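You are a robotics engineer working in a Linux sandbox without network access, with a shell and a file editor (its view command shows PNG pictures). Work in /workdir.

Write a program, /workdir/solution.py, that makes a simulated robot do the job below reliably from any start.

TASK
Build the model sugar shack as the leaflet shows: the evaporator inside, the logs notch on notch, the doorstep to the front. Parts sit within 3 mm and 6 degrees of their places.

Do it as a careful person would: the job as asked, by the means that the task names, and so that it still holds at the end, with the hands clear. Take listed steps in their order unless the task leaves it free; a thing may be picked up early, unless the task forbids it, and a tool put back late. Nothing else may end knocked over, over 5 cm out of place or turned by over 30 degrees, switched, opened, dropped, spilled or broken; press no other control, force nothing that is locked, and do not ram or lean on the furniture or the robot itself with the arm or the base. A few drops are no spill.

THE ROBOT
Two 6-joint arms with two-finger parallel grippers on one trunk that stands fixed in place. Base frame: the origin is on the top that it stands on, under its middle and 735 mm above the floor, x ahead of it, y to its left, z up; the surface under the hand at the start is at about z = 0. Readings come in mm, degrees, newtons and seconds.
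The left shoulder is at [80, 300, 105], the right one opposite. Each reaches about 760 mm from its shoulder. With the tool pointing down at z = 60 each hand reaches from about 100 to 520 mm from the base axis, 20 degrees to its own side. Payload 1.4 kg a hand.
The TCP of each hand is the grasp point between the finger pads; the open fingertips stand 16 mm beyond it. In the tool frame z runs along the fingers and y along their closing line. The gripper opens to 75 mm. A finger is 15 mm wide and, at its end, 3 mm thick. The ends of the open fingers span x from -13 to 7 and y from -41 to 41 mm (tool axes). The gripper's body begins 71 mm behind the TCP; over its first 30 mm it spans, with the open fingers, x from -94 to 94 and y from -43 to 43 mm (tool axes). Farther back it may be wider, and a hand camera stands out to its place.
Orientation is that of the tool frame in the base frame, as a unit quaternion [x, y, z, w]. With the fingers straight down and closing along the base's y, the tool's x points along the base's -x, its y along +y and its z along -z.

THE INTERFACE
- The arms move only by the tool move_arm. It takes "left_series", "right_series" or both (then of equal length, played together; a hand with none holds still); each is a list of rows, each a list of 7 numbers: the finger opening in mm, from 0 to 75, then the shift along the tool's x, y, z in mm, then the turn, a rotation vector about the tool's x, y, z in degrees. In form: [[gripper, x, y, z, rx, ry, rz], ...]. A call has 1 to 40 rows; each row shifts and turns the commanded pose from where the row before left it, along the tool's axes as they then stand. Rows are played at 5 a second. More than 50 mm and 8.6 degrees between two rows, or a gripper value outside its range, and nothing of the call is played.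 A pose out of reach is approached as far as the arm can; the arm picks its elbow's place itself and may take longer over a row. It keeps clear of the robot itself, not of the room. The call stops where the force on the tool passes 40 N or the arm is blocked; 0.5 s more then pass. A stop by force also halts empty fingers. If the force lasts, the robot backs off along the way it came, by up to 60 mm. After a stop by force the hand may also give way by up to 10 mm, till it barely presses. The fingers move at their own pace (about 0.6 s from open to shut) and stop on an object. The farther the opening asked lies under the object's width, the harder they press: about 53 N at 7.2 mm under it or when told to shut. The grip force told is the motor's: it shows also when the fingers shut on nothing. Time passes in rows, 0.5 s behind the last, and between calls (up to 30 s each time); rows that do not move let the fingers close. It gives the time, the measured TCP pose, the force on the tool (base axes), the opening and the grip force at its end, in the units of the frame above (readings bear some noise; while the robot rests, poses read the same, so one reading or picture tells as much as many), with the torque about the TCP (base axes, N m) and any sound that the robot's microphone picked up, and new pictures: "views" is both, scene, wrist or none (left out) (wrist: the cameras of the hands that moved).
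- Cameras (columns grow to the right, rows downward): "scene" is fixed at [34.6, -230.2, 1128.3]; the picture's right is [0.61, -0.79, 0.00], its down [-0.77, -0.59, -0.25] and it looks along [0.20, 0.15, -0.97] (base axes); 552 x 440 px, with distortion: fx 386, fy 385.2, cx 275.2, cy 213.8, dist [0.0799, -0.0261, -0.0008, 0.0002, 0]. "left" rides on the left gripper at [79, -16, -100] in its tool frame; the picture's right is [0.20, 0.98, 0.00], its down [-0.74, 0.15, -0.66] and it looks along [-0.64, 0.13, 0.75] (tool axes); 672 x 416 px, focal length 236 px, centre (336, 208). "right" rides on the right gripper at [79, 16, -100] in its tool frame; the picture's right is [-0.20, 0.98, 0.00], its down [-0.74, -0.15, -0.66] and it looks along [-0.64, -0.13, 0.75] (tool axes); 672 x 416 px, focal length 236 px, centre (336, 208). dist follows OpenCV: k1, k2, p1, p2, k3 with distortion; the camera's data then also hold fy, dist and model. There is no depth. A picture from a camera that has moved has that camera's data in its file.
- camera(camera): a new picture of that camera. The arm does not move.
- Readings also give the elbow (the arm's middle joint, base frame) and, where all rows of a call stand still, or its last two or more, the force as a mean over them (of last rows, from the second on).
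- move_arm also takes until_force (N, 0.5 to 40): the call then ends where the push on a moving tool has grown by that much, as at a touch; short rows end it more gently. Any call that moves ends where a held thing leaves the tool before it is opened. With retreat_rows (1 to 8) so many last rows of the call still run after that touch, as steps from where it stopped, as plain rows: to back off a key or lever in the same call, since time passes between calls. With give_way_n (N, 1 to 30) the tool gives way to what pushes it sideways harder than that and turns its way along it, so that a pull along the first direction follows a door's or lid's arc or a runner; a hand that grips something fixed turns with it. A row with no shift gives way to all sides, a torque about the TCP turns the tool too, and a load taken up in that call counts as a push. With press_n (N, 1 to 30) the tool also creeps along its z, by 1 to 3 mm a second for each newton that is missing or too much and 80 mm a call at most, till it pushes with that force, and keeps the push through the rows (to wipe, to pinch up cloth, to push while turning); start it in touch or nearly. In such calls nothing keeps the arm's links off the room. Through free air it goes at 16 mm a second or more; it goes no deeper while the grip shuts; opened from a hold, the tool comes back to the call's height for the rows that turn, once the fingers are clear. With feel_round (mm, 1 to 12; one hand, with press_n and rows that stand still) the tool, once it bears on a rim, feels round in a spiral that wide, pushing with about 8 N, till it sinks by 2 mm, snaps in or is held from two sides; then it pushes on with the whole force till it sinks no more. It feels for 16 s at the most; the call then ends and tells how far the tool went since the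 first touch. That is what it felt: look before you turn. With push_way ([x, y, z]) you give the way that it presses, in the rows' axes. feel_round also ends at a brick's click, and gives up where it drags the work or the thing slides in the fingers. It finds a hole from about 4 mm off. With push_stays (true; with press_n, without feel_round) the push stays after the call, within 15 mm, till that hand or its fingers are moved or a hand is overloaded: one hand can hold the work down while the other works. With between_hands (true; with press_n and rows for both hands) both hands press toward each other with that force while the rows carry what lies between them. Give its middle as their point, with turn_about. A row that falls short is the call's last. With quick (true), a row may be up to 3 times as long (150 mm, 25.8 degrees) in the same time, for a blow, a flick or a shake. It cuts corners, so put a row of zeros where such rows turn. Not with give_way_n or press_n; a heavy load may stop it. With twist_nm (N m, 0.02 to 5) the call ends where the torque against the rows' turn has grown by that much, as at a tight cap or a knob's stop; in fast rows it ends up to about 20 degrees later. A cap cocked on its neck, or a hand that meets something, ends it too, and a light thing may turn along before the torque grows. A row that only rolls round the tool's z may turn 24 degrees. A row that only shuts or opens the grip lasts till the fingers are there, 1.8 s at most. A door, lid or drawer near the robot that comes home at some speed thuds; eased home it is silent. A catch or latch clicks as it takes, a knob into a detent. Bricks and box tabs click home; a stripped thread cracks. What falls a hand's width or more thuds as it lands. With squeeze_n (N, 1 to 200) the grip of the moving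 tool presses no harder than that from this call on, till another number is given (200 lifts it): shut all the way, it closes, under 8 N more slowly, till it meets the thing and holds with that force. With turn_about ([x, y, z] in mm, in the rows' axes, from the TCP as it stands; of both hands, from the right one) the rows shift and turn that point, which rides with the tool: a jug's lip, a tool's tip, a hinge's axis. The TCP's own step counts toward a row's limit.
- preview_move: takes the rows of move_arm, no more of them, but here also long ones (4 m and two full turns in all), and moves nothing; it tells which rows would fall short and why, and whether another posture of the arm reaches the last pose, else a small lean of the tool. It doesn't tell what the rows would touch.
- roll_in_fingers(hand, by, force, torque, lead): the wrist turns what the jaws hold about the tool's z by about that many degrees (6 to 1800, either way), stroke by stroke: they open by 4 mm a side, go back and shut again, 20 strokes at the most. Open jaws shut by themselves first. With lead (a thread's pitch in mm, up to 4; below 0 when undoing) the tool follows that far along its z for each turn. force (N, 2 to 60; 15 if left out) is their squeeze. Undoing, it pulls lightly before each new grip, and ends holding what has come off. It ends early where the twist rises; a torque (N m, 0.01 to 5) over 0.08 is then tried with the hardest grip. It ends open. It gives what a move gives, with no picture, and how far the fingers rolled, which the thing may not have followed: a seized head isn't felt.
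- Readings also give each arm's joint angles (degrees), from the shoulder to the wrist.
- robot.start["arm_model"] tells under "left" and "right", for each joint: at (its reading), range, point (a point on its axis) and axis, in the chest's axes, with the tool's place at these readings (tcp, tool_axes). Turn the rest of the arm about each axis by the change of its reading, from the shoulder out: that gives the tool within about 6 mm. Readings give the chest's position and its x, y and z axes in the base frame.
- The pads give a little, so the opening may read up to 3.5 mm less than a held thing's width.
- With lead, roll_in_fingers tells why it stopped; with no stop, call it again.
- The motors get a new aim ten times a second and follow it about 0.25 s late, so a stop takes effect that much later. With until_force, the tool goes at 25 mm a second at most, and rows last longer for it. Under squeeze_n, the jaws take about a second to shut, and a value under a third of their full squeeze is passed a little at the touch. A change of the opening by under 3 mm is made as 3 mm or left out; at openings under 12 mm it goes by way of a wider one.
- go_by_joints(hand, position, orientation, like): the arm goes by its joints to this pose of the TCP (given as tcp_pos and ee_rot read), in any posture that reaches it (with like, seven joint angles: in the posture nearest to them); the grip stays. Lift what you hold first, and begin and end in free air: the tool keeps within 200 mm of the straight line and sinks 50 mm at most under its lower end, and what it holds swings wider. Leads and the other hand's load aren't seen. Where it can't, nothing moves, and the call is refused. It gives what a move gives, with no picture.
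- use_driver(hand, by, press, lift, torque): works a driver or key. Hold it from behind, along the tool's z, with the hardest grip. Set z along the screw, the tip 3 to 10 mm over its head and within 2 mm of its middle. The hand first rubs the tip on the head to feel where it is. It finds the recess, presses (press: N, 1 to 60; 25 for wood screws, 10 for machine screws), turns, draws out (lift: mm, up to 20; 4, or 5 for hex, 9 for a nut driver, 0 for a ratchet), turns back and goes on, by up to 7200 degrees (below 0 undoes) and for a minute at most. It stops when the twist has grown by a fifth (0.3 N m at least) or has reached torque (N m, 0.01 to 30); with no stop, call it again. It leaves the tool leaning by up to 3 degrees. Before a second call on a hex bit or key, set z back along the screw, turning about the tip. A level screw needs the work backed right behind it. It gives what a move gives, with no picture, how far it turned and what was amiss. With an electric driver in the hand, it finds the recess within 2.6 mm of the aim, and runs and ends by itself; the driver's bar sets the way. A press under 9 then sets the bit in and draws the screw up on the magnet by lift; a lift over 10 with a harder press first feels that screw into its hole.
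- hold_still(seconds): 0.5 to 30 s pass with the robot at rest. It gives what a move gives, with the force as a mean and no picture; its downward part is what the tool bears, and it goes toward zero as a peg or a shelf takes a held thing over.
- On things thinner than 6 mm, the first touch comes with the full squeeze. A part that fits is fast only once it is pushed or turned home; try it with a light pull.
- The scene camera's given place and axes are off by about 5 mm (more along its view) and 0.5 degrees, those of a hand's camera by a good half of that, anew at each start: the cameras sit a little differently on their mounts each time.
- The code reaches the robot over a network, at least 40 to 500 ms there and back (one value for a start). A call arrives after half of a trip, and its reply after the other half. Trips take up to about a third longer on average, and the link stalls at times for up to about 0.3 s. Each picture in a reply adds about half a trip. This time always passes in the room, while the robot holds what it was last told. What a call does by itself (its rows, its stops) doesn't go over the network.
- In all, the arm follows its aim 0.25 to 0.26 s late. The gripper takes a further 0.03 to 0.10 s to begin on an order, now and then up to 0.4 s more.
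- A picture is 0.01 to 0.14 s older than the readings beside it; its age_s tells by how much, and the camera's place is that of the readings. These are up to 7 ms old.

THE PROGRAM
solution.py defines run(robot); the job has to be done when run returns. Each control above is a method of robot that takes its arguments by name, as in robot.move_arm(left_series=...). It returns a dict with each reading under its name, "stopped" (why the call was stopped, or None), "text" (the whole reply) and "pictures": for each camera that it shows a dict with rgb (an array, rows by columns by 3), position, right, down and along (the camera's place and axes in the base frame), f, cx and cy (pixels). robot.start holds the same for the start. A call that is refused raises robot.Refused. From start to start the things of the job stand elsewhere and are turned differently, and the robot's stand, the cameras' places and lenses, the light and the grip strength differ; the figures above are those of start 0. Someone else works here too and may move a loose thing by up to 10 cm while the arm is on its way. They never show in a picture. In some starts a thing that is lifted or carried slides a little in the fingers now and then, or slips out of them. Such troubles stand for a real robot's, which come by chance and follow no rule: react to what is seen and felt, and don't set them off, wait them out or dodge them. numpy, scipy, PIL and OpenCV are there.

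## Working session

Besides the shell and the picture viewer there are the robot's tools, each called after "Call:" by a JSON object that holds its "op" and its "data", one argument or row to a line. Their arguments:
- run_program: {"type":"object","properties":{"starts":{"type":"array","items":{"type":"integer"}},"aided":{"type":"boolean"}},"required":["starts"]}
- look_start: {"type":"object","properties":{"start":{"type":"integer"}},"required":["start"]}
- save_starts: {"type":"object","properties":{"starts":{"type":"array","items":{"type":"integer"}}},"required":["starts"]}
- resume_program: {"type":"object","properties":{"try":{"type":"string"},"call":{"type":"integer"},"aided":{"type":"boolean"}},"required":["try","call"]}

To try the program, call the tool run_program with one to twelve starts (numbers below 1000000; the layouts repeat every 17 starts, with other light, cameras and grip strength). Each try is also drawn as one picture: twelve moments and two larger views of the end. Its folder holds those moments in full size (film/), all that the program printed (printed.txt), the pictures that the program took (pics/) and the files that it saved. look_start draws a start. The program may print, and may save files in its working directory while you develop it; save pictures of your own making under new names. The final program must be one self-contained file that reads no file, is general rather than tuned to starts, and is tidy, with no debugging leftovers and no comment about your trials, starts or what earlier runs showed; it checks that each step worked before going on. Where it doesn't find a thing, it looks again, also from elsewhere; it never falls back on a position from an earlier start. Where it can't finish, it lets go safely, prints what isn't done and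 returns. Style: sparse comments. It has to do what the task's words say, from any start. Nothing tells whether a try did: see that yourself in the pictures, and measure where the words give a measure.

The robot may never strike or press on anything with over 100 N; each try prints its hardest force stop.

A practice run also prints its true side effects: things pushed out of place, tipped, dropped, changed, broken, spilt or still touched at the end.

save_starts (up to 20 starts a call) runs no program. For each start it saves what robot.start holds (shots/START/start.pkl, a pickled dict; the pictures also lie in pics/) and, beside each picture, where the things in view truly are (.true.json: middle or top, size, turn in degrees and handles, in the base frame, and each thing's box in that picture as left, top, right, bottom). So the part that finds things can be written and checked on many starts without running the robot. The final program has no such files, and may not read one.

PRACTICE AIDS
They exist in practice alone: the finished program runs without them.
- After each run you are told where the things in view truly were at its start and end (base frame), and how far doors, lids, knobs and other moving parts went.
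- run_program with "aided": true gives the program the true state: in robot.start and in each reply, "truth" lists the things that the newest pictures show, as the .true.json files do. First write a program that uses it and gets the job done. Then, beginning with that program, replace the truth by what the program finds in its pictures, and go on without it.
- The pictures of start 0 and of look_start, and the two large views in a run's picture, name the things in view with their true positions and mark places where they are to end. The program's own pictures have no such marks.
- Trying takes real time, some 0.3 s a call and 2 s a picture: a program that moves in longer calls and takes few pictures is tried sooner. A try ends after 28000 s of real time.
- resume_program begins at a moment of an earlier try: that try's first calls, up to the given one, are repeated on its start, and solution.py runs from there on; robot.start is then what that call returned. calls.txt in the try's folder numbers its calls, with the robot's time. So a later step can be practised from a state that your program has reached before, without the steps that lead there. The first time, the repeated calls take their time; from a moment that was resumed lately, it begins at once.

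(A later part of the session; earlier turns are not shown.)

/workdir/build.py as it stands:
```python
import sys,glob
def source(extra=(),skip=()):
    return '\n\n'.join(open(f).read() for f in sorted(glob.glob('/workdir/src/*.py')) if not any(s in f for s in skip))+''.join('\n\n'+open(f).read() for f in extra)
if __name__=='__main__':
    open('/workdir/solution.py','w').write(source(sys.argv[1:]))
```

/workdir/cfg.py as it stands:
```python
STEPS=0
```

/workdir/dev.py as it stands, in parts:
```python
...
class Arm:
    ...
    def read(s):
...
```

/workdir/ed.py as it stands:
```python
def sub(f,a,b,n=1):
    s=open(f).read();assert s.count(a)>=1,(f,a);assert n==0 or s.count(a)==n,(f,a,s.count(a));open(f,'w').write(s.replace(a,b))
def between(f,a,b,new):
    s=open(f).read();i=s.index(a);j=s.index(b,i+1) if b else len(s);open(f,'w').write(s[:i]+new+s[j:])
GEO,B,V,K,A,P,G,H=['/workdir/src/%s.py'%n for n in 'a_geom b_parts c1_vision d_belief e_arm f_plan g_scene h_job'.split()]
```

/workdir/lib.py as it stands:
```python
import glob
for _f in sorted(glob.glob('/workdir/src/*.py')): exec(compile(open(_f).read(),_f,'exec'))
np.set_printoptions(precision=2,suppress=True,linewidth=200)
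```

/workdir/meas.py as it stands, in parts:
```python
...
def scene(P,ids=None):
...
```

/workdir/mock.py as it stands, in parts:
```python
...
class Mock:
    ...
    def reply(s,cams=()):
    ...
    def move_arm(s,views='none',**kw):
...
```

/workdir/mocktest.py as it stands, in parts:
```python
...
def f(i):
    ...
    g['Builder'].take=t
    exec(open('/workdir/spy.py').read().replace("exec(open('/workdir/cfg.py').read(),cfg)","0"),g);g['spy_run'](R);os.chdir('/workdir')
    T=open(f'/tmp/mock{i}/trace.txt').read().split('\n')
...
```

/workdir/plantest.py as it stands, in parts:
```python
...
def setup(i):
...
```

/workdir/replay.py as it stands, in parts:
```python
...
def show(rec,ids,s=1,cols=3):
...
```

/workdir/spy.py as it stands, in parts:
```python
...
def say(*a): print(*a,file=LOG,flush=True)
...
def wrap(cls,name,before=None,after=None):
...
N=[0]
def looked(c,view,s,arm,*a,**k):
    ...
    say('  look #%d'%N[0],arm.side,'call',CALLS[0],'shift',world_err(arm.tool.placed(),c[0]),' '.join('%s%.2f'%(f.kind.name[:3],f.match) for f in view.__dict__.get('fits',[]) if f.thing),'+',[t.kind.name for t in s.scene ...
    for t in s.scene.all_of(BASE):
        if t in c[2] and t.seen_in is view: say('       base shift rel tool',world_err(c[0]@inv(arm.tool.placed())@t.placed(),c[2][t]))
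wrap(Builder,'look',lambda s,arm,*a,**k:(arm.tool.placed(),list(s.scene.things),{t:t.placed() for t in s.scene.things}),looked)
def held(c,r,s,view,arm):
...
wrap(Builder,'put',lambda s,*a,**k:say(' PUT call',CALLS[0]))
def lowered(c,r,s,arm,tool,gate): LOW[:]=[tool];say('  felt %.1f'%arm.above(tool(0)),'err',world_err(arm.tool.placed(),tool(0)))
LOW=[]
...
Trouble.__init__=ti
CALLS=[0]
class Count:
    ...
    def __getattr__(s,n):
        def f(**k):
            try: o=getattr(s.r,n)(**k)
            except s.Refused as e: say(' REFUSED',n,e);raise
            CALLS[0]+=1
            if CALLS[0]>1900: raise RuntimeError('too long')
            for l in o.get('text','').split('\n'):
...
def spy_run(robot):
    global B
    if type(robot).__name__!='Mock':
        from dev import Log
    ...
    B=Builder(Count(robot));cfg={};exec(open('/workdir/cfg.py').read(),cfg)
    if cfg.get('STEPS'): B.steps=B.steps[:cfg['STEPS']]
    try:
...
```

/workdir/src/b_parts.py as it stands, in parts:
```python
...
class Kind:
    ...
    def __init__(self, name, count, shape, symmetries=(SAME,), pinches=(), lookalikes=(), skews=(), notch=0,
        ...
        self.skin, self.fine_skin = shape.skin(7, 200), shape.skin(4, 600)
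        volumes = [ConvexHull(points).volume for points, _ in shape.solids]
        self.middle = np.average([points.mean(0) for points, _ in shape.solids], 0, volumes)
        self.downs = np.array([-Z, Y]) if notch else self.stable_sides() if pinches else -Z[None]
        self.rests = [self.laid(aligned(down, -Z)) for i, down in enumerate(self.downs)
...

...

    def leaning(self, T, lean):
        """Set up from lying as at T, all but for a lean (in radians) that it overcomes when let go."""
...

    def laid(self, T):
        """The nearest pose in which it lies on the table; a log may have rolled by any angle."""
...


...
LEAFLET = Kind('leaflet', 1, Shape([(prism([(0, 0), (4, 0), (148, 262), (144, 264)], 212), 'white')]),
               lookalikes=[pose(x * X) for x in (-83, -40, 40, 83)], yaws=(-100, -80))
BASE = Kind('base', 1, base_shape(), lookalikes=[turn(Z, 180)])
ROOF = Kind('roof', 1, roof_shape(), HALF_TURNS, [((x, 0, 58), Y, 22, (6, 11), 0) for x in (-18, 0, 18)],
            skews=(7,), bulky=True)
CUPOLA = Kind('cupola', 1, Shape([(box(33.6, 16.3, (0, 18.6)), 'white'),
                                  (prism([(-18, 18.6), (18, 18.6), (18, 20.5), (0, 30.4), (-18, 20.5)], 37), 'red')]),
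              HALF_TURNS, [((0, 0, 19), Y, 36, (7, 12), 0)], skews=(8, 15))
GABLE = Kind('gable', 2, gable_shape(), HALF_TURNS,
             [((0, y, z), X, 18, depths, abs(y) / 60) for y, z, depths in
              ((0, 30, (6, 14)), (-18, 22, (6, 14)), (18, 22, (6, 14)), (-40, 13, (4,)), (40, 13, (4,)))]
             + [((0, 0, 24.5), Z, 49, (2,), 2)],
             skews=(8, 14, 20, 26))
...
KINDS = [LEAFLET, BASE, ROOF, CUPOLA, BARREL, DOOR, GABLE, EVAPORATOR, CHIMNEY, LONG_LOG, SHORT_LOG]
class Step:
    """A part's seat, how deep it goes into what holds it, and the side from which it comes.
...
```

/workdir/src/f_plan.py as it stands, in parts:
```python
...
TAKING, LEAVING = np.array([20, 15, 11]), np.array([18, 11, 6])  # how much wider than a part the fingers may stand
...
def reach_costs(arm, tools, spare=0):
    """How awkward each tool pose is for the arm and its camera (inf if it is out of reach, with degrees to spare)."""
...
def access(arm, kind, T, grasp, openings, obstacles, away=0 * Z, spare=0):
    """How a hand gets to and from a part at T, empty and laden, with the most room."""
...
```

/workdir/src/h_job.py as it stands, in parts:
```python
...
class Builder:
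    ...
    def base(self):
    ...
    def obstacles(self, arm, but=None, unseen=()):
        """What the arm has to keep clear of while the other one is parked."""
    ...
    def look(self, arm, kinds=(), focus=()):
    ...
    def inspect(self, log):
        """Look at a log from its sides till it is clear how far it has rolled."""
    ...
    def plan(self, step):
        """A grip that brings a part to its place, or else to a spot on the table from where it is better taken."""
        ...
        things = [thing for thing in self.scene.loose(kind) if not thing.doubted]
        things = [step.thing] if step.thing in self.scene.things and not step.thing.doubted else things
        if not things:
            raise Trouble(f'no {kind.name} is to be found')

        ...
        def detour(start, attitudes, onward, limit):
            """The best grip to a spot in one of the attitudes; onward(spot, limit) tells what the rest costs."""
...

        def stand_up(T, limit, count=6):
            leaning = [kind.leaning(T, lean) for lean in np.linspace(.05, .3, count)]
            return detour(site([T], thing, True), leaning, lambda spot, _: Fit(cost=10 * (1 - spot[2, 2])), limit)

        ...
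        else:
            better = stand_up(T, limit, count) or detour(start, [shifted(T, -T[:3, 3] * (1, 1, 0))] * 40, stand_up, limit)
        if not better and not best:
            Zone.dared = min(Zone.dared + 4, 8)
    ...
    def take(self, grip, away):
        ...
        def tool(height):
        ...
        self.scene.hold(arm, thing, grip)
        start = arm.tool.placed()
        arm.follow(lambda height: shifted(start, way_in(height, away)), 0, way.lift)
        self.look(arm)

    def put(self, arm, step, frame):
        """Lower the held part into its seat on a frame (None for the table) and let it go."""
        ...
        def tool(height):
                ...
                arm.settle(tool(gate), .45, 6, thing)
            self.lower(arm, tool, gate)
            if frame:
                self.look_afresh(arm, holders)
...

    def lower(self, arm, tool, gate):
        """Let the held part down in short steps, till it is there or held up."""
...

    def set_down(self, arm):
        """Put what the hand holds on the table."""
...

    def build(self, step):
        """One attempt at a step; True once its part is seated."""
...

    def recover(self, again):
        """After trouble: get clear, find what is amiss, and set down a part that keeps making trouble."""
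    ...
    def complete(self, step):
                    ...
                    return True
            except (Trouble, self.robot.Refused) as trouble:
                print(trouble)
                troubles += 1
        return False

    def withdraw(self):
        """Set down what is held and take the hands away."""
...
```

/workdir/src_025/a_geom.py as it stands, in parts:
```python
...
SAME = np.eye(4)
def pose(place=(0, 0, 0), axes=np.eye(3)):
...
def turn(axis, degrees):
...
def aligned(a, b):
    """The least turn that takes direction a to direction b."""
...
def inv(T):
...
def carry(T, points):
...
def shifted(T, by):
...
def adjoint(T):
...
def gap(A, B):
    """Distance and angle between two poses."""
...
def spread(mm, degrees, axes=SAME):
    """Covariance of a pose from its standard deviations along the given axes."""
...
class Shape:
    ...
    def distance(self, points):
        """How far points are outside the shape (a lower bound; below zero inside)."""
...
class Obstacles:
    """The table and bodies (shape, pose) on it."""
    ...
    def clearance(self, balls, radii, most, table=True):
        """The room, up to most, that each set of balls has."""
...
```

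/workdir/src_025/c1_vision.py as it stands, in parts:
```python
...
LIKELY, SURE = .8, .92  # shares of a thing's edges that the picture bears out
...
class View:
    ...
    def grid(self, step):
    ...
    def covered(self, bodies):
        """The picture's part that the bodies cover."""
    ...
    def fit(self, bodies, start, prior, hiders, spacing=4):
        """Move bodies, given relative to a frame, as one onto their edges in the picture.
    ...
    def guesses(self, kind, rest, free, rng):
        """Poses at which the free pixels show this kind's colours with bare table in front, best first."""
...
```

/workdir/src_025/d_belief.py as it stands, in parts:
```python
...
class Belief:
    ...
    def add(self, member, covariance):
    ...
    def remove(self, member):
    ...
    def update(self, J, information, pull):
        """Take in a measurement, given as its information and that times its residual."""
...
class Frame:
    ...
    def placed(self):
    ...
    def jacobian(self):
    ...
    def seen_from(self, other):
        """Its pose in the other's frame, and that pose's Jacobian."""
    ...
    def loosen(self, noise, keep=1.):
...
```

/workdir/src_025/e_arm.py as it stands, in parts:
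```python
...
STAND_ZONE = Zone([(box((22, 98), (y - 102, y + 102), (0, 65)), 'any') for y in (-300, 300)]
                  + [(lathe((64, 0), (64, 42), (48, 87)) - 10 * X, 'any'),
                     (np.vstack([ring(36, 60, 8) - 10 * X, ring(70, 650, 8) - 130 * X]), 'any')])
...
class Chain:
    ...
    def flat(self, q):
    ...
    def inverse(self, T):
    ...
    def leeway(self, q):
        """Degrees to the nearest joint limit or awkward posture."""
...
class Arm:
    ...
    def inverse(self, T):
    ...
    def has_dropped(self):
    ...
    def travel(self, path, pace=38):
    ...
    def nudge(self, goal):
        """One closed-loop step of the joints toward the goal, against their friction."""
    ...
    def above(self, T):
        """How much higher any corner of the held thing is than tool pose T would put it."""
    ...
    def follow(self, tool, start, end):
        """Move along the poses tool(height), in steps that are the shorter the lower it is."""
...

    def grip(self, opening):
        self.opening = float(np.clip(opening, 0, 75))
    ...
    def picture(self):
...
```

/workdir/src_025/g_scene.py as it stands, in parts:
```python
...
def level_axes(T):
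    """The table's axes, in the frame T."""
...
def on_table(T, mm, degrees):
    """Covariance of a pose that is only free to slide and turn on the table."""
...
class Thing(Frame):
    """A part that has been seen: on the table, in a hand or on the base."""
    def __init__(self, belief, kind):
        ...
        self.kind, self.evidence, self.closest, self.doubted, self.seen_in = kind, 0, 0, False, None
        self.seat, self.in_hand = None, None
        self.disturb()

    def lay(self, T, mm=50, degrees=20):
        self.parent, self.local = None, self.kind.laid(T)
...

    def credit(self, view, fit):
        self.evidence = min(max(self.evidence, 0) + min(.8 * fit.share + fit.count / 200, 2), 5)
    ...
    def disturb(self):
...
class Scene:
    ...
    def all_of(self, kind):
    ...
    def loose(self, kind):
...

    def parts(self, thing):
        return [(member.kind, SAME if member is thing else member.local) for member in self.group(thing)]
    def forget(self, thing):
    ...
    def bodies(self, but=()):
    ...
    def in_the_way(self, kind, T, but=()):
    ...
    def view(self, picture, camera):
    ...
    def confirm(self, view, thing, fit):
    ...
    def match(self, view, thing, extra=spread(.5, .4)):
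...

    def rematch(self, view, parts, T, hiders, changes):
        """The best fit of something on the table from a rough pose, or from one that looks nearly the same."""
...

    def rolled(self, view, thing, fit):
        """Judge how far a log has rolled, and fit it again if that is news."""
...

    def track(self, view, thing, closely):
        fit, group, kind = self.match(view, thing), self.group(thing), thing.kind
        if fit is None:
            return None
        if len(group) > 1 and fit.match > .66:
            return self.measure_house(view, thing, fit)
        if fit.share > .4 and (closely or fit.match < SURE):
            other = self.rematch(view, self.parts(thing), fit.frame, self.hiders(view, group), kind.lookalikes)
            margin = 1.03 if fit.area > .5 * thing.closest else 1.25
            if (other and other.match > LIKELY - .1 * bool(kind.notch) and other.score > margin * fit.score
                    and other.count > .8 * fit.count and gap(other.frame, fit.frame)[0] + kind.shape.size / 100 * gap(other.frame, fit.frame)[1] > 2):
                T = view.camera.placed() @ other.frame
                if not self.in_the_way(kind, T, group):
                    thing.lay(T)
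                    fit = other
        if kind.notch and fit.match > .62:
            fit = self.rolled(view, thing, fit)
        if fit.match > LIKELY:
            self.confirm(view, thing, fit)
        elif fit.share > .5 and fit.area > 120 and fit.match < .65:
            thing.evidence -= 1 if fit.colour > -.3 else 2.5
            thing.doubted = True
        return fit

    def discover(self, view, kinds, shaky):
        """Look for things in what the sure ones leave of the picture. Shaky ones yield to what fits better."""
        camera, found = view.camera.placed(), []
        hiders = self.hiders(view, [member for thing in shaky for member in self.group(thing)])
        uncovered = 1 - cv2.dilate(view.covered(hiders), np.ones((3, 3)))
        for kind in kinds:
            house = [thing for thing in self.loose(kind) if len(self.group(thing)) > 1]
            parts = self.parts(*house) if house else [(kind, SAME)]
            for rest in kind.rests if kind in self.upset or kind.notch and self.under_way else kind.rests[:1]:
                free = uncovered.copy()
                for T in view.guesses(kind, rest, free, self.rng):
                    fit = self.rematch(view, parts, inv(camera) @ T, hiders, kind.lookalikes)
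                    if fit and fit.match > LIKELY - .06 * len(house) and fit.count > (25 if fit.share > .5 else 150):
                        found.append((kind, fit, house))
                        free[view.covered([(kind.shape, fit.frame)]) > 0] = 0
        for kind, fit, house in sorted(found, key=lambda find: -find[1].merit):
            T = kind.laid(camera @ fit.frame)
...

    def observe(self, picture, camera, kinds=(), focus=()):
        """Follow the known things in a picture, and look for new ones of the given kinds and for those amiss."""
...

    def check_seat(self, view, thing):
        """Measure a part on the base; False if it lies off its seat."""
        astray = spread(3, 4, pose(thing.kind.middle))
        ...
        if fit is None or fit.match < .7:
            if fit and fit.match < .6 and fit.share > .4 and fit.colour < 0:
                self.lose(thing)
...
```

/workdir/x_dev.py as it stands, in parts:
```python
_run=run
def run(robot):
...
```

```bash
cd /workdir && cat > t71.py <<'E'
from t68 import *
B=setup(0);S=B.scene;k=GABLE;t=S.loose(k)[0]
for o in list(S.things):
    if o.kind not in (BASE,LEAFLET) and o is not t: S.things.remove(o)
print(B.arms[0].chain.limits)
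T=pose((350,-300,0))@k.rests[1];t.lay(T,1,1);T=t.placed()
idx=np.array([i for i,g in enumerate(k.grips) if g.width==49]);print(len(idx))
arm=B.arms[1];obs=B.obstacles(arm,t)
c=reach_costs(arm,T@k.picks[idx]);ok=[]
for g,cc in zip(idx,c):
    if cc<np.inf:
        w=access(arm,k,T,k.picks[g],k.grips[g].span+TAKING,obs);print('pick',k.grasps[g][:3,2],k.grasps[g][:3,1],'%.1f %.1f'%(cc,w.room))
        if w.room: ok.append(g)
for lean in (.2,.3,.35):
  for r in (400,500,600,680):
    out=[]
    for yaw in range(0,360,15):
        P=pose((80+r*.6,-300+r*.8,0))@turn(Z,yaw)@k.leaning(T,lean)
        obs=Obstacles([(STAND_ZONE,SAME)])
        for g in ok:
            c=reach_costs(arm,(P@k.grasps[g])[None],1.5)[0]
            if c<np.inf:
                q=arm.inverse(P@k.grasps[g]);out.append((round(arm.clearance(q[None],obs,55)[0],1),round(access(arm,k,P,k.grasps[g],49+LEAVING,obs).room,1),q.round().tolist()))
    print(lean,r,len(out),sorted(out)[-1:])
E
python3 t71.py
```

```text
[[-148.  173.]
 [ -88.  118.]
 [   2.  175.]
 [ -88.   88.]
 [   2.  178.]
 [-118.  118.]]
72
pick [-0.77  0.64 -0.  ] [0. 0. 1.] 1.7 3.0
pick [-0.87  0.5  -0.  ] [0. 0. 1.] 0.5 3.8
pick [-0.94  0.34 -0.  ] [0. 0. 1.] 0.2 4.7
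pick [-0.98  0.17 -0.  ] [0. 0. 1.] 0.0 5.8
pick [-1.  0. -0.] [0. 0. 1.] 0.0 7.0
pick [-0.98 -0.17  0.  ] [0. 0. 1.] 0.0 6.0
pick [-0.94 -0.34  0.  ] [0. 0. 1.] 0.1 5.1
pick [-0.87 -0.5   0.  ] [0. 0. 1.] 0.3 4.3
pick [-0.77 -0.64  0.  ] [0. 0. 1.] 0.5 3.6
pick [-0.64 -0.77  0.  ] [0. 0. 1.] 0.8 0.0
pick [-0.5  -0.87  0.  ] [0. 0. 1.] 1.5 0.0
pick [-0.77 -0.64 -0.  ] [ 0.  0. -1.] 1.7 3.0
pick [-0.87 -0.5  -0.  ] [ 0.  0. -1.] 0.5 3.8
pick [-0.94 -0.34 -0.  ] [ 0.  0. -1.] 0.2 4.7
pick [-0.98 -0.17 -0.  ] [ 0.  0. -1.] 0.0 5.8
pick [-1. -0. -0.] [ 0.  0. -1.] 0.0 7.0
pick [-0.98  0.17  0.  ] [ 0.  0. -1.] 0.0 6.0
pick [-0.94  0.34  0.  ] [ 0.  0. -1.] 0.1 5.1
pick [-0.87  0.5   0.  ] [ 0.  0. -1.] 0.3 4.3
pick [-0.77  0.64  0.  ] [ 0.  0. -1.] 0.5 3.6
pick [-0.64  0.77  0.  ] [ 0.  0. -1.] 0.8 0.0
pick [-0.5   0.87  0.  ] [ 0.  0. -1.] 1.5 0.0
0.2 400 40 [(np.float64(-12.3), 0, [-26.0, 34.0, 135.0, -56.0, 152.0, -68.0])]
0.2 500 112 [(np.float64(-12.3), 0, [-32.0, 45.0, 111.0, -47.0, 146.0, -73.0])]
0.2 600 121 [(np.float64(-12.3), 0, [-36.0, 60.0, 79.0, -32.0, 143.0, -75.0])]
0.2 680 111 [(np.float64(-12.3), 0, [-38.0, 83.0, 30.0, -7.0, 140.0, -76.0])]
0.3 400 91 [(np.float64(-3.8), 0, [-27.0, 28.0, 133.0, -39.0, 149.0, -60.0])]
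0.3 500 110 [(np.float64(-3.8), 0, [-33.0, 41.0, 109.0, -32.0, 144.0, -66.0])]
0.3 600 119 [(np.float64(-3.8), 0, [-35.0, 71.0, 46.0, 13.0, 154.0, -52.0])]
0.3 680 103 [(np.float64(-3.8), 0, [-41.0, 67.0, 58.0, -17.0, 122.0, -79.0])]
0.35 400 99 [(np.float64(0.3), np.float64(0.3), [-27.0, 26.0, 132.0, -32.0, 147.0, -58.0])]
0.35 500 112 [(np.float64(0.3), np.float64(0.3), [-32.0, 48.0, 88.0, 3.0, 155.0, -43.0])]
0.35 600 117 [(np.float64(0.3), np.float64(0.3), [-36.0, 72.0, 41.0, 20.0, 152.0, -49.0])]
0.35 680 97 [(np.float64(0.3), np.float64(0.3), [-41.0, 67.0, 55.0, -12.0, 122.0, -78.0])]
```

```bash
cd /workdir && python3 - <<'E'
from ed import *
between(B,"    def leaning(","    def laid(",'''    def leaning(self, T, share):
        """Just above the table and stood up from lying as at T, all but for a share of the lean that topples it."""
        up, corners = T[2, :3] * (1, 1, 0), self.shape.corners
        lean = share * ((self.middle - corners[corners[:, 2] < .5]) @ up).max() / self.middle[2]
        attitude = aligned(Z + lean * up, Z)
        return shifted(attitude, Z * (5 * share - carry(attitude, corners)[:, 2].min()))

''')
sub(B,"Z, 49, (2,), 2)]","Z, 49, (-3,), 2)]")
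sub(H,"[kind.leaning(T, lean) for lean in np.linspace(.05, .3, count)]","[kind.leaning(T, share) for share in self.rng.permutation(np.linspace(.75, .15, count))]")
E
python3 - <<'E'
s=open('/workdir/t71.py').read().replace("(.2,.3,.35)","(.55,.65,.75)").replace("(400,500,600,680)","(400,600)").replace(";print('pick'",";0 and print('pick'");open('/workdir/t71.py','w').write(s)
E
python3 t71.py | tail -6;  timeout 500 python3 t68.py door gable
```

```text
0.55 400 96 [(np.float64(0.0), 0, [-27.0, 26.0, 132.0, -32.0, 148.0, -57.0])]
0.55 600 116 [(np.float64(0.0), 0, [-35.0, 71.0, 43.0, 19.0, 153.0, -49.0])]
0.65 400 100 [(np.float64(2.2), np.float64(2.2), [-27.0, 24.0, 131.0, -24.0, 146.0, -54.0])]
0.65 600 115 [(np.float64(2.2), np.float64(2.2), [-36.0, 73.0, 36.0, 29.0, 150.0, -45.0])]
0.75 400 114 [(np.float64(3.4), np.float64(3.0), [-28.0, 31.0, 110.0, 13.0, 153.0, -28.0])]
0.75 600 111 [(np.float64(3.4), np.float64(3.0), [-37.0, 56.0, 69.0, 1.0, 136.0, -61.0])]
door down [-1. -0. -0.] 1.7*/1.3(1s) 1.5*/1.4(1s) 1.8*/0.2(0s) 2.2(0s)
door down [ 1. -0. -0.] 6.2*/0.1(1s) 2.1*/0.1(1s) 1.7*/0.0(0s) 1.6*/0.0(0s)
door down [-0.  1. -0.] 4.0*/0.3(0s) 1.5*/3.6*/0.2(10s) 3.9*/0.0(1s) 3.5*/0.0(1s)
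door down [-0.   -0.98  0.22] 3.5*/0.1(1s) 3.8*/1.6(1s) 3.9*/0.2(0s) 3.7*/0.1(1s)
gable down [-1. -0. -0.] 10.0*/1.0(2s) 11.8*/0.2(3s) 2.1*/11.5*/1.0(29s) 11.9*/0.4(3s)
```

```bash
cd /workdir && python3 - <<'E'
from ed import *
sub(B,'''        volumes = [ConvexHull(points).volume for points, _ in shape.solids]
        self.middle = np.average([points.mean(0) for points, _ in shape.solids], 0, volumes)
''','''        grid = np.array(list(itertools.product(*np.linspace(shape.corners.min(0), shape.corners.max(0), 30).T)))
        self.middle = grid[shape.distance(grid) < -.01].mean(0)
''')
sub(H,'''            self.lower(arm, tool, gate)
''','''            self.lower(arm, tool, gate, 0 if frame else -carry(step.seat, kind.shape.corners)[:, 2].min())
''')
between(H,"    def lower(","    def set_down(",'''    def lower(self, arm, tool, start, end):
        """Let the held part down in short steps, till it is there or held up."""
        for goal in np.r_[np.arange(start - 2, end + .5, -2), end, end - .7]:
            for _ in range(2):
                arm.nudge(arm.inverse(tool(goal)))
                if arm.above(tool(0)) < goal + 2.8:
                    break
            else:
                break

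''')
sub(H,'''                except (Trouble, self.robot.Refused) as trouble:
                    print(trouble)

    def run(self):''','''                except (Trouble, self.robot.Refused) as trouble:
                    print(trouble)
            if arm.held:
                self.let_go(arm)

    def run(self):''')
sub(H,'''    def withdraw(self):''','''    def let_go(self, arm):
        """As a last resort, lower the held part where it is till something bears it."""
        start, height = arm.tool.placed(), carry(arm.held.placed(), arm.held.kind.shape.corners)[:, 2].min()
        with suppress(Trouble, self.robot.Refused):
            self.lower(arm, lambda height: shifted(start, height * Z), 0, -height)
        arm.held = None
        with suppress(Trouble, self.robot.Refused):
            arm.grip(arm.width + 12)
            arm.travel([arm.inverse(start)])

    def withdraw(self):''')
sub(H,"self.lower(arm, lambda height: shifted(start, height * Z), 0, -height)","self.lower(arm, lambda by: shifted(start, by * Z), 0, -height)")
E
sed -i 's/def lowered(c,r,s,arm,tool,gate)/def lowered(c,r,s,arm,tool,*a)/' spy.py
python3 -c "
from lib import *
for k in KINDS: print(k.name,k.middle,[(-R[2,:3]).round(2).tolist() for R in k.rests])"; python3 t71.py | tail -6;  timeout 500 python3 t68.py gable
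```

```text
leaflet [  0.  74. 132.] [[-0.0, -0.0, -1.0]]
base [ 0.17 -0.   11.85] [[-0.0, -0.0, -1.0]]
roof [ 0.   -0.   33.94] [[-0.0, -0.0, -1.0], [-1.0, -0.0, -0.0], [-0.0, -0.75, 0.66], [-0.0, -0.0, 1.0]]
cupola [ 0.    0.   13.67] [[-0.0, -0.0, -1.0], [-0.98, -0.0, -0.18], [-0.0, 1.0, -0.09], [-0.0, -0.48, 0.88]]
barrel [-0. -0. 20.] [[-0.0, -0.0, -1.0], [-1.0, -0.0, -0.0], [-0.0, -0.0, 1.0]]
door [ 0.    3.22 23.64] [[-0.0, -0.0, -1.0], [-1.0, -0.0, -0.0], [1.0, -0.0, -0.0], [-0.0, 1.0, -0.0], [-0.0, -0.98, 0.22], [-0.0, -0.0, 1.0]]
gable [-0.   -0.   18.39] [[-0.0, -0.0, -1.0], [-1.0, -0.0, -0.0], [-0.0, -0.57, 0.82]]
evaporator [ 0.   -0.   16.85] [[-0.0, -0.0, -1.0], [-1.0, -0.0, -0.0], [-0.0, 1.0, -0.0], [-0.0, -0.0, 1.0]]
chimney [ 0.   0.  48.4] [[-0.0, -0.0, -1.0], [-1.0, -0.0, -0.0], [-0.0, -0.0, 1.0]]
long log [-0.  0.  0.] [[-0.0, -0.0, -1.0], [-0.0, 1.0, -0.0]]
short log [0. 0. 0.] [[-0.0, -0.0, -1.0], [-0.0, 1.0, -0.0]]
0.55 400 76 [(np.float64(-5.5), 0, [-26.0, 29.0, 134.0, -43.0, 151.0, -62.0])]
0.55 600 120 [(np.float64(-5.5), 0, [-36.0, 58.0, 78.0, -23.0, 142.0, -70.0])]
0.65 400 92 [(np.float64(-1.3), 0, [-26.0, 27.0, 133.0, -36.0, 149.0, -59.0])]
0.65 600 117 [(np.float64(-1.3), 0, [-35.0, 70.0, 45.0, 16.0, 154.0, -50.0])]
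0.75 400 96 [(np.float64(2.3), np.float64(2.3), [-27.0, 25.0, 132.0, -29.0, 147.0, -56.0])]
0.75 600 116 [(np.float64(2.3), np.float64(2.3), [-35.0, 71.0, 40.0, 23.0, 152.0, -47.0])]
gable down [-1. -0. -0.] 2.0*/2.7*/2.0*/2.1*/10.3*(93s) X/2.1*/2.0*/2.0*/2.0*(105s) X/X/X/2.4*/10.1*(90s) 2.0*/2.0*/2.0*/X/2.1*(106s)
```

```bash
cd /workdir && python3 - <<'E'
from ed import *
sub(H,'''        def stand_up(T, limit, count=6):
            leaning = [kind.leaning(T, share) for share in self.rng.permutation(np.linspace(.75, .15, count))]
''','''        def stand_up(T, limit, count=3):
            leaning = [kind.leaning(T, share) for share in (.75, .5, .25)] * count
''')
sub(H,'''            better = stand_up(T, limit, count) or detour(start, [shifted(T, -T[:3, 3] * (1, 1, 0))] * 40, stand_up, limit)
''','''            better = stand_up(T, limit, 50) or detour(start, [kind.laid(pose(axes=T[:3, :3]))] * 30, stand_up, limit)
''')
sub(H,'''        things = [step.thing] if step.thing in self.scene.things and not step.thing.doubted else things
''','''        things = [thing for thing in things if thing.perched()] or things
        things = [step.thing] if step.thing in self.scene.things and not step.thing.doubted else things
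''')
between(H,"    def build(","    def recover(",'''    def seat(self, arm, step):
        """Put the held part in its place; True if it sits there, be it after slipping out just above it."""
        thing = step.thing
        try:
            return self.scene.check_seat(self.put(arm, step, self.base), thing, True)
        except Trouble:
            now = thing.seen_from(self.base)[0]
            if not arm.has_dropped() or np.linalg.norm((now - step.seat)[:2, 3]) > 20:
                raise
        self.scene.release(arm, self.base, min(step.seat @ step.kind.symmetries, key=lambda T: gap(T, now)[1]))
        self.hints = [thing.placed()[:3, 3] * (1, 1, 0)]
        arm.rise(20)
        return self.scene.check_seat(self.look(arm), thing, False)

    def build(self, step):
        """One attempt at a step; True once its part is seated."""
        arm, spot = next((arm for arm in self.arms if arm.held), None), None
        if arm is None:
            for thing in self.scene.loose(step.kind):
                self.inspect(thing)
            grip = self.plan(step)
            arm, spot = grip.arm, grip.spot
            self.take(grip, self.base.placed()[:3, :3] @ step.away * (grip.thing.parent is not None))
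        step.thing = arm.held
        if spot is None:
            return self.seat(arm, step)
        self.put(arm, Step(step.kind, spot), None)
        step.stopovers += gap(spot, pose(spot[:3, 3], spot[:3, :3]) @ aligned(Z, spot[2, :3]))[1] < 1
        return False

''')
sub(H,"        step.stopovers += gap(spot, pose(spot[:3, 3], spot[:3, :3]) @ aligned(Z, spot[2, :3]))[1] < 1\n","        step.stopovers += spot[2, 2] > .9999\n")
sub(H,'''            start = arm.tool.placed()
            if (arm.clearance(arm.q[None], self.obstacles(arm, arm.held), arm.width)[0] < 6
                    and arm.chain.leeway(arm.inverse(shifted(start, 25 * Z))) > 1):
                arm.follow(lambda height: shifted(start, height * Z), 0, 25)
''','''            if arm.clearance(arm.q[None], self.obstacles(arm, arm.held), arm.width)[0] < 6:
                arm.rise(25)
''')
sub(A,'''    def grip(self, opening):''','''    def rise(self, by):
        start = self.tool.placed()
        if self.chain.leeway(self.inverse(shifted(start, by * Z))) > 1:
            self.follow(lambda height: shifted(start, height * Z), 0, by)

    def grip(self, opening):''')
sub(G,'''    def check_seat(self, view, thing):
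        """Measure a part on the base; False if it lies off its seat."""''','''    def check_seat(self, view, thing, felt):
        """Measure a part on the base; False if it lies off its seat. One that was felt to go in need not show."""''')
sub(G,"            if fit and fit.match < .6 and fit.share > .4 and fit.colour < 0:","            if not felt or fit and fit.match < .6 and fit.share > .4 and fit.colour < 0:")
sub(G,'''    def credit(self, view, fit):''','''    def perch(self, T):
        """Let a log lie across other things."""
        self.local = T
        self.loosen(spread(2.5, (0, 2.5, 0), level_axes(T) @ aligned(X, T[:3, 0] * (1, 1, 0))))

    def perched(self):
        return self.kind.notch and self.local[2, 3] > 12

    def credit(self, view, fit):''')
sub(G,'''    def discover(self, view, kinds, shaky):''','''    def across(self, view, kind, T, hiders):
        """The fit of a log, seen as if it lay at T on the table, where it would rest on the things under it."""
        camera, level = view.camera.placed(), T
        along = np.linspace(-1, 1, 40) * (kind.notch + 20)
        for height in (15, None):
            level = shifted(T, (camera - T)[:3, 3] * ((height or rest) - 9 * bool(height)) / (camera[2, 3] - 9))
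            tops = top_heights(self.bodies(), carry(level, along[:, None] * X))
            slopes = (tops[20:] - tops[:20, None]) / (along[20:] - along[:20, None])
            middles = tops[20:] - slopes * along[20:]
            rest, slope = middles.max(), slopes.flat[middles.argmax()]
        if rest > 3:
            level[2, 3] = rest + 9
            level = pose(level[:3, 3]) @ aligned(T[:3, 0], T[:3, 0] + slope * Z) @ pose(axes=T[:3, :3])
            return view.match([(kind, SAME)], inv(camera) @ level, spread((5, 3, 3), (.2, 4, 4)), hiders)

    def discover(self, view, kinds, shaky):''')
E
```

```text
(no output)
```

```bash
cd /workdir && python3 - <<'E'
from ed import *
between(G,"    def perch(self","    def credit(","")
between(G,"    def lay(self","    def credit(",'''    def lay(self, T, mm=50, degrees=20, perched=False):
        """Have it lie at about T: on the table, or perched on other things."""
        self.parent, self.local, self.perched = None, T if perched else self.kind.laid(T), perched
        self.loosen(on_table(self.local, mm, degrees) + perched * spread(2.5, 2.5), 0)
        self.disturb()

''')
sub(G,"        self.seat, self.in_hand = None, None\n","        self.seat, self.in_hand, self.perched = None, None, False\n")
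sub(H,"thing.perched()","thing.perched")
between(G,"    def rematch(","    def rolled(",'''    def rematch(self, view, parts, T, hiders, extra=0):
        """The best fit of something on the table from a rough pose, or from one that looks nearly the same."""
        kind, camera = parts[0][0], view.camera.placed()

        def loosely(T):
            doubt = self.belief.doubt(adjoint(inv(T)) @ view.camera.jacobian()) + extra
            return view.match(parts, T, doubt + on_table(camera @ T, 3 + kind.shape.size / 40, 8), hiders)

        fit = loosely(T)
        if fit is None or fit.match < .6 or fit.match > .97 and kind.count > 1:
            return fit
        others = [loosely(fit.frame @ change) for change in kind.lookalikes]
        return max([fit] + [other for other in others if other and other.score > 1.02 * fit.score
                            and other.count > .8 * fit.count], key=lambda fit: fit.score)

    def match_perched(self, view, kind, T, hiders):
        """Fit a log that seems to lie on the table at T as resting on the things under it, if there are any."""
        camera, things = view.camera.placed(), Obstacles(self.bodies())
        along, heights, lift = np.linspace(-1, 1, 40) * (kind.notch + 20), np.arange(40), 13
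        sight = (camera - T)[:3, 3] / (camera - T)[2, 3]
        for _ in range(2):
            axis = carry(T, along[:, None] * X) + lift * sight
            columns = (axis * (1, 1, 0))[:, None] + heights[:, None] * Z
            tops = ((things.clearance(columns.reshape(-1, 1, 3), 0, 1, table=False) < 1).reshape(40, -1) * heights).max(1)
            slopes = (tops[20:] - tops[:20, None]) / (along[20:] - along[:20, None])
            lifts = tops[20:] - slopes * along[20:]
            lift, slope = lifts.max(), slopes.flat[lifts.argmax()]
        T = pose(T[:3, 3] + lift * sight) @ aligned(T[:3, 0], T[:3, 0] + slope * Z) @ pose(axes=T[:3, :3])
        return self.rematch(view, [(kind, SAME)], inv(camera) @ T, hiders, spread(2, 2)) if lift > 4 else None

''')
between(G,"    def track(","    def observe(",'''    def track(self, view, thing, closely):
        """Follow a known thing in a picture, and come to doubt it if it is not there."""
        fit, group, kind = self.match(view, thing), self.group(thing), thing.kind
        if fit is None:
            return None
        if len(group) > 1 and fit.match > .66:
            return self.measure_house(view, thing, fit)
        if fit.share > .4 and (closely or fit.match < SURE):
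            other = self.rematch(view, self.parts(thing), fit.frame, self.hiders(view, group))
            margin = 1.03 if fit.area > .5 * thing.closest else 1.25
            if (other and other.match > LIKELY - .1 * bool(kind.notch) and other.score > margin * fit.score
                    and other.count > .8 * fit.count):
                T, (distance, angle) = view.camera.placed() @ other.frame, gap(other.frame, fit.frame)
                if distance + kind.shape.size / 100 * angle > 2 and not self.in_the_way(kind, T, group):
                    thing.lay(T, perched=thing.perched)
                    fit = other
        if kind.notch and fit.match > .62:
            fit = self.rolled(view, thing, fit)
        if fit.match > LIKELY:
            self.confirm(view, thing, fit)
        elif fit.share > .5 and fit.area > 120 and fit.match < .65:
            thing.evidence -= 1 if fit.colour > -.3 else 2.5
            thing.doubted = True
        return fit

    def sightings(self, view, kind, hiders):
        """Good fits of a kind in what the hiders leave of the picture, and whether it is perched in them."""
        uncovered, back = 1 - cv2.dilate(view.covered(hiders), np.ones((3, 3))), inv(view.camera.placed())
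        parts = self.parts(*self.house(kind)) if self.house(kind) else [(kind, SAME)]
        for rest in kind.rests if kind in self.upset or kind.notch and self.under_way else kind.rests[:1]:
            free = uncovered.copy()
            for T in view.guesses(kind, rest, free, self.rng):
                fit = flat = self.rematch(view, parts, back @ T, hiders)
                if kind.notch and kind in self.upset:
                    fit = self.match_perched(view, kind, T, hiders)
                    fit = fit if fit and (not flat or fit.merit > flat.merit) else flat
                if fit and fit.match > LIKELY - .06 * (len(parts) > 1) and fit.count > (25 if fit.share > .5 else 150):
                    free[view.covered([(kind.shape, fit.frame)]) > 0] = 0
                    yield kind, fit, fit is not flat

    def discover(self, view, kinds, shaky):
        """Look for things in what the sure ones leave of the picture. Shaky ones yield to what fits better."""
        camera, hiders = view.camera.placed(), self.hiders(view, [part for thing in shaky for part in self.group(thing)])
        found = [sighting for kind in kinds for sighting in self.sightings(view, kind, hiders)]
        for kind, fit, perched in sorted(found, key=lambda sighting: -sighting[1].merit):
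            T, house = camera @ fit.frame if perched else kind.laid(camera @ fit.frame), self.house(kind)
            rivals = house + self.in_the_way(kind, T, self.group(*house) if house else ())
            if all(thing in shaky and shaky[thing].merit + .04 * fit.count < fit.merit for thing in rivals):
                thing = next((rival for rival in rivals if rival.kind is kind), None) or Thing(self.belief, kind)
                for rival in set(rivals) - {thing}:
                    self.forget(rival)
                self.things += [thing] * (thing not in self.things)
                shaky.pop(thing, None)
                thing.lay(T, perched=perched)
                self.confirm(view, thing, fit)
                if kind.notch:
                    self.rolled(view, thing, fit)

''')
sub(G,'''    def parts(self, thing):''','''    def house(self, kind):
        return [thing for thing in self.loose(kind) if len(self.group(thing)) > 1]

    def parts(self, thing):''')
E
grep -n "def across" -A3 src/g_scene.py; grep -n "lookalikes" src/*.py | cut -c1-120; awk 'length>120{print FILENAME": "FNR": "length}' src/*.py
```

```text
src/b_parts.py:17:    def __init__(self, name, count, shape, symmetries=(SAME,), pinches=(), lookalikes=(), skews=(), no
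src/b_parts.py:20:        self.symmetries, self.lookalikes = np.array(symmetries), list(lookalikes)
src/b_parts.py:132:               lookalikes=[pose(x * X) for x in (-83, -40, 40, 83)], yaws=(-100, -80))
src/b_parts.py:133:BASE = Kind('base', 1, base_shape(), lookalikes=[turn(Z, 180)])
src/b_parts.py:157:            lookalikes=[pose((0, 10, 0)) @ turn(Z, 180)])
src/g_scene.py:171:        others = [loosely(fit.frame @ change) for change in kind.lookalikes]
src/a_geom.py: 162: 121
src/b_parts.py: 40: 129
src/c1_vision.py: 132: 121
src/c1_vision.py: 244: 122
src/c1_vision.py: 300: 124
src/e_arm.py: 133: 122
src/e_arm.py: 156: 124
src/e_arm.py: 206: 122
src/g_scene.py: 183: 122
src/g_scene.py: 253: 121
src/g_scene.py: 323: 122
src/h_job.py: 298: 122
src/h_job.py: 348: 121
```

```bash
cd /workdir && cat > drops.py <<'E'
FAKE=dict(arm=None,done=set(),step=None,began=0)
def fake_setup(robot):
    rng=np.random.default_rng(int(np.asarray(robot.start['pictures']['scene']['rgb'],np.int64).sum()))
    def hold(c,r,s,arm,thing,grip):
        st=FAKE['step']
        if st in FAKE['done'] or st not in FAKE['which']: return
        mode='lift' if getattr(st,'pseudo',0) else rng.choice(['lift','travel','seat'],p=cfg.get('MODES',(.35,.4,.25)))
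        if grip.spot is not None and mode=='seat': mode='travel'
        FAKE.update(arm=arm,mode=mode,n=rng.integers(2,6),rows=rng.integers(2,8),looks=N[0])
    wrap(Scene,'hold',None,hold)
    def step(s,st):
        if FAKE['step'] is not st: FAKE.update(step=st,began=CALLS[0])
    wrap(Builder,'build',step)
    if cfg['DROPS']=='short':
        def work(c,r,s):
            base=inv(B.base.placed());extra=[]
            for t in s.loose(GABLE)+s.loose(ROOF)+s.loose(CUPOLA):
                st=Step(t.kind,base@t.placed(),4);st.pseudo=1;st.thing=t;extra.append(st)
            B.steps[:]=B.steps[:6]+extra+B.steps[18:];FAKE['which']=list(B.steps)
        wrap(Scene,'start_work',None,work)
    else: FAKE['which']=[B.steps[i] for i in rng.choice(cfg['DROPS'],cfg.get('COUNT',4),replace=False)]
    complete=Builder.complete
    def forgiving(s,st):
        try: ok=complete(s,st)
        except Slow: ok=False
        FAKE['began']=CALLS[0]+500
        say('RESULT',st.kind.name,ok)
        if not ok:
            print('FAILED',st.kind.name)
            for a in s.arms:
                if a.held: s.withdraw()
            k=st.kind;n=sum(t.evidence>=2 and not t.doubted for t in s.scene.all_of(k));k.count=min(k.count,n)
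        return ok or not st.kind.notch and cfg['DROPS']=='short'
    Builder.complete=forgiving
class Slow(Exception): pass
def faked(r,n,k):
    if FAKE['step'] and CALLS[0]-FAKE['began']>330: raise Slow()
    arm=FAKE['arm']
    if not arm or not arm.held or n not in('move_arm','go_by_joints'): return getattr(r,n)(**k)
    key=arm.side+'_series';m=FAKE['mode'];go=False
    if n=='go_by_joints' and (m=='lift' or m=='seat' and N[0]>FAKE['looks']+1): FAKE['n']-=1;go=FAKE['n']<=0
    if m=='travel' and len(k.get(key,[]))>3: go=True
    if m=='lift' and k.get('views')=='wrist': go=True
    if not go: return getattr(r,n)(**k)
    slip=[[arm.width+5]+[0]*6]*2+[[arm.opening]+[0]*6]*2
    if m=='travel':
        rows=k[key];j=min(FAKE['rows'],len(rows)-2);slip=rows[:j]+[[arm.width+5]+x[1:] for x in rows[j:j+2]]+slip[1:]
    else: getattr(r,n)(**k)
    o=r.move_arm(**{key:slip,'views':'none'});o['stopped']='fake slip'
    FAKE['arm']=None;FAKE['done'].add(FAKE['step'])
    say(' FAKEDROP',arm.held.kind.name,m,np.round(o[arm.side+'_tcp_pos']),'opening',o[arm.side+'_opening'])
    return o
E
python3 - <<'E'
from ed import *
S='/workdir/spy.py'
sub(S,"try: o=getattr(s.r,n)(**k)","try: o=faked(s.r,n,k) if cfg.get('DROPS') else getattr(s.r,n)(**k)")
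sub(S,"if CALLS[0]>1900","if CALLS[0]>cfg.get('CAP',1900)")
sub(S,"    global B\n    if type(robot)","    global B,cfg\n    if type(robot)")
sub(S,"    if cfg.get('STEPS')","    if cfg.get('DROPS'): exec(open('/workdir/drops.py').read(),globals());fake_setup(robot)\n    if cfg.get('STEPS')")
sub(S,"CALLS=[0]","CALLS=[0];cfg={}")
sub(S,"    for t in s.scene.all_of(BASE):\n","""    if cfg.get('DROPS'):
        for t in s.scene.things:
            if t not in c[1]: say('       new',t.kind.name,t.placed()[:3,3].round(),'up',t.placed()[2,:3].round(2),'perched' if t.perched else '')
        for x in arm.reply.get('truth') or []:
            if x.get('tilt') not in (0,180,None) and (k:=(x['name'],*np.round(np.array(x['centre'])/4))) not in ODD: ODD.add(k);say('       odd truth',x['name'],x['centre'],x['yaw'],x['tilt'])
    for t in s.scene.all_of(BASE):
""")
sub(S,"N=[0]\n","N=[0];ODD=set()\n")
E
python3 build.py && timeout 500 python3 mocktest.py 2 9; timeout 300 python3 plantest.py 0 5 13 15 | cut -c1-400
```

```text
The sugar shack is built.
t955 calls 894 pics 136
9 ['END t955 calls 894 pics 136 cpu 30'] ['short'] max plan cpu 3.3
The sugar shack is built.
t1002 calls 982 pics 142
2 ['END t1002 calls 982 pics 142 cpu 32'] ['gable', 'gable', 'chimney'] max plan cpu 2.9
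 0 chR0.2* w23 z47 t19(1s) chL2.1 w20 z137 t20(0s) 12s
 5 gaR3.0~14*(2s) baR0.0*(6s) chR1.0 w13 z83 t29(0s) 20s
13 shL0.2*(3s) shL0.2*(3s) shL0.2*(3s) gaR1.7~14*(1s) roR2.3(0s) chR0.6 w23 z55 t19(0s) 19s
15 cuR0.1*(0s) chR0.2* w23 z47 t19(2s) chL1.2 w13 z88 t29(1s) 12s
```

```bash
cd /workdir && printf "DROPS='short'\nCAP=2300\n" > cfg.py && python3 build.py x_dev.py
```

```text
(no output)
```

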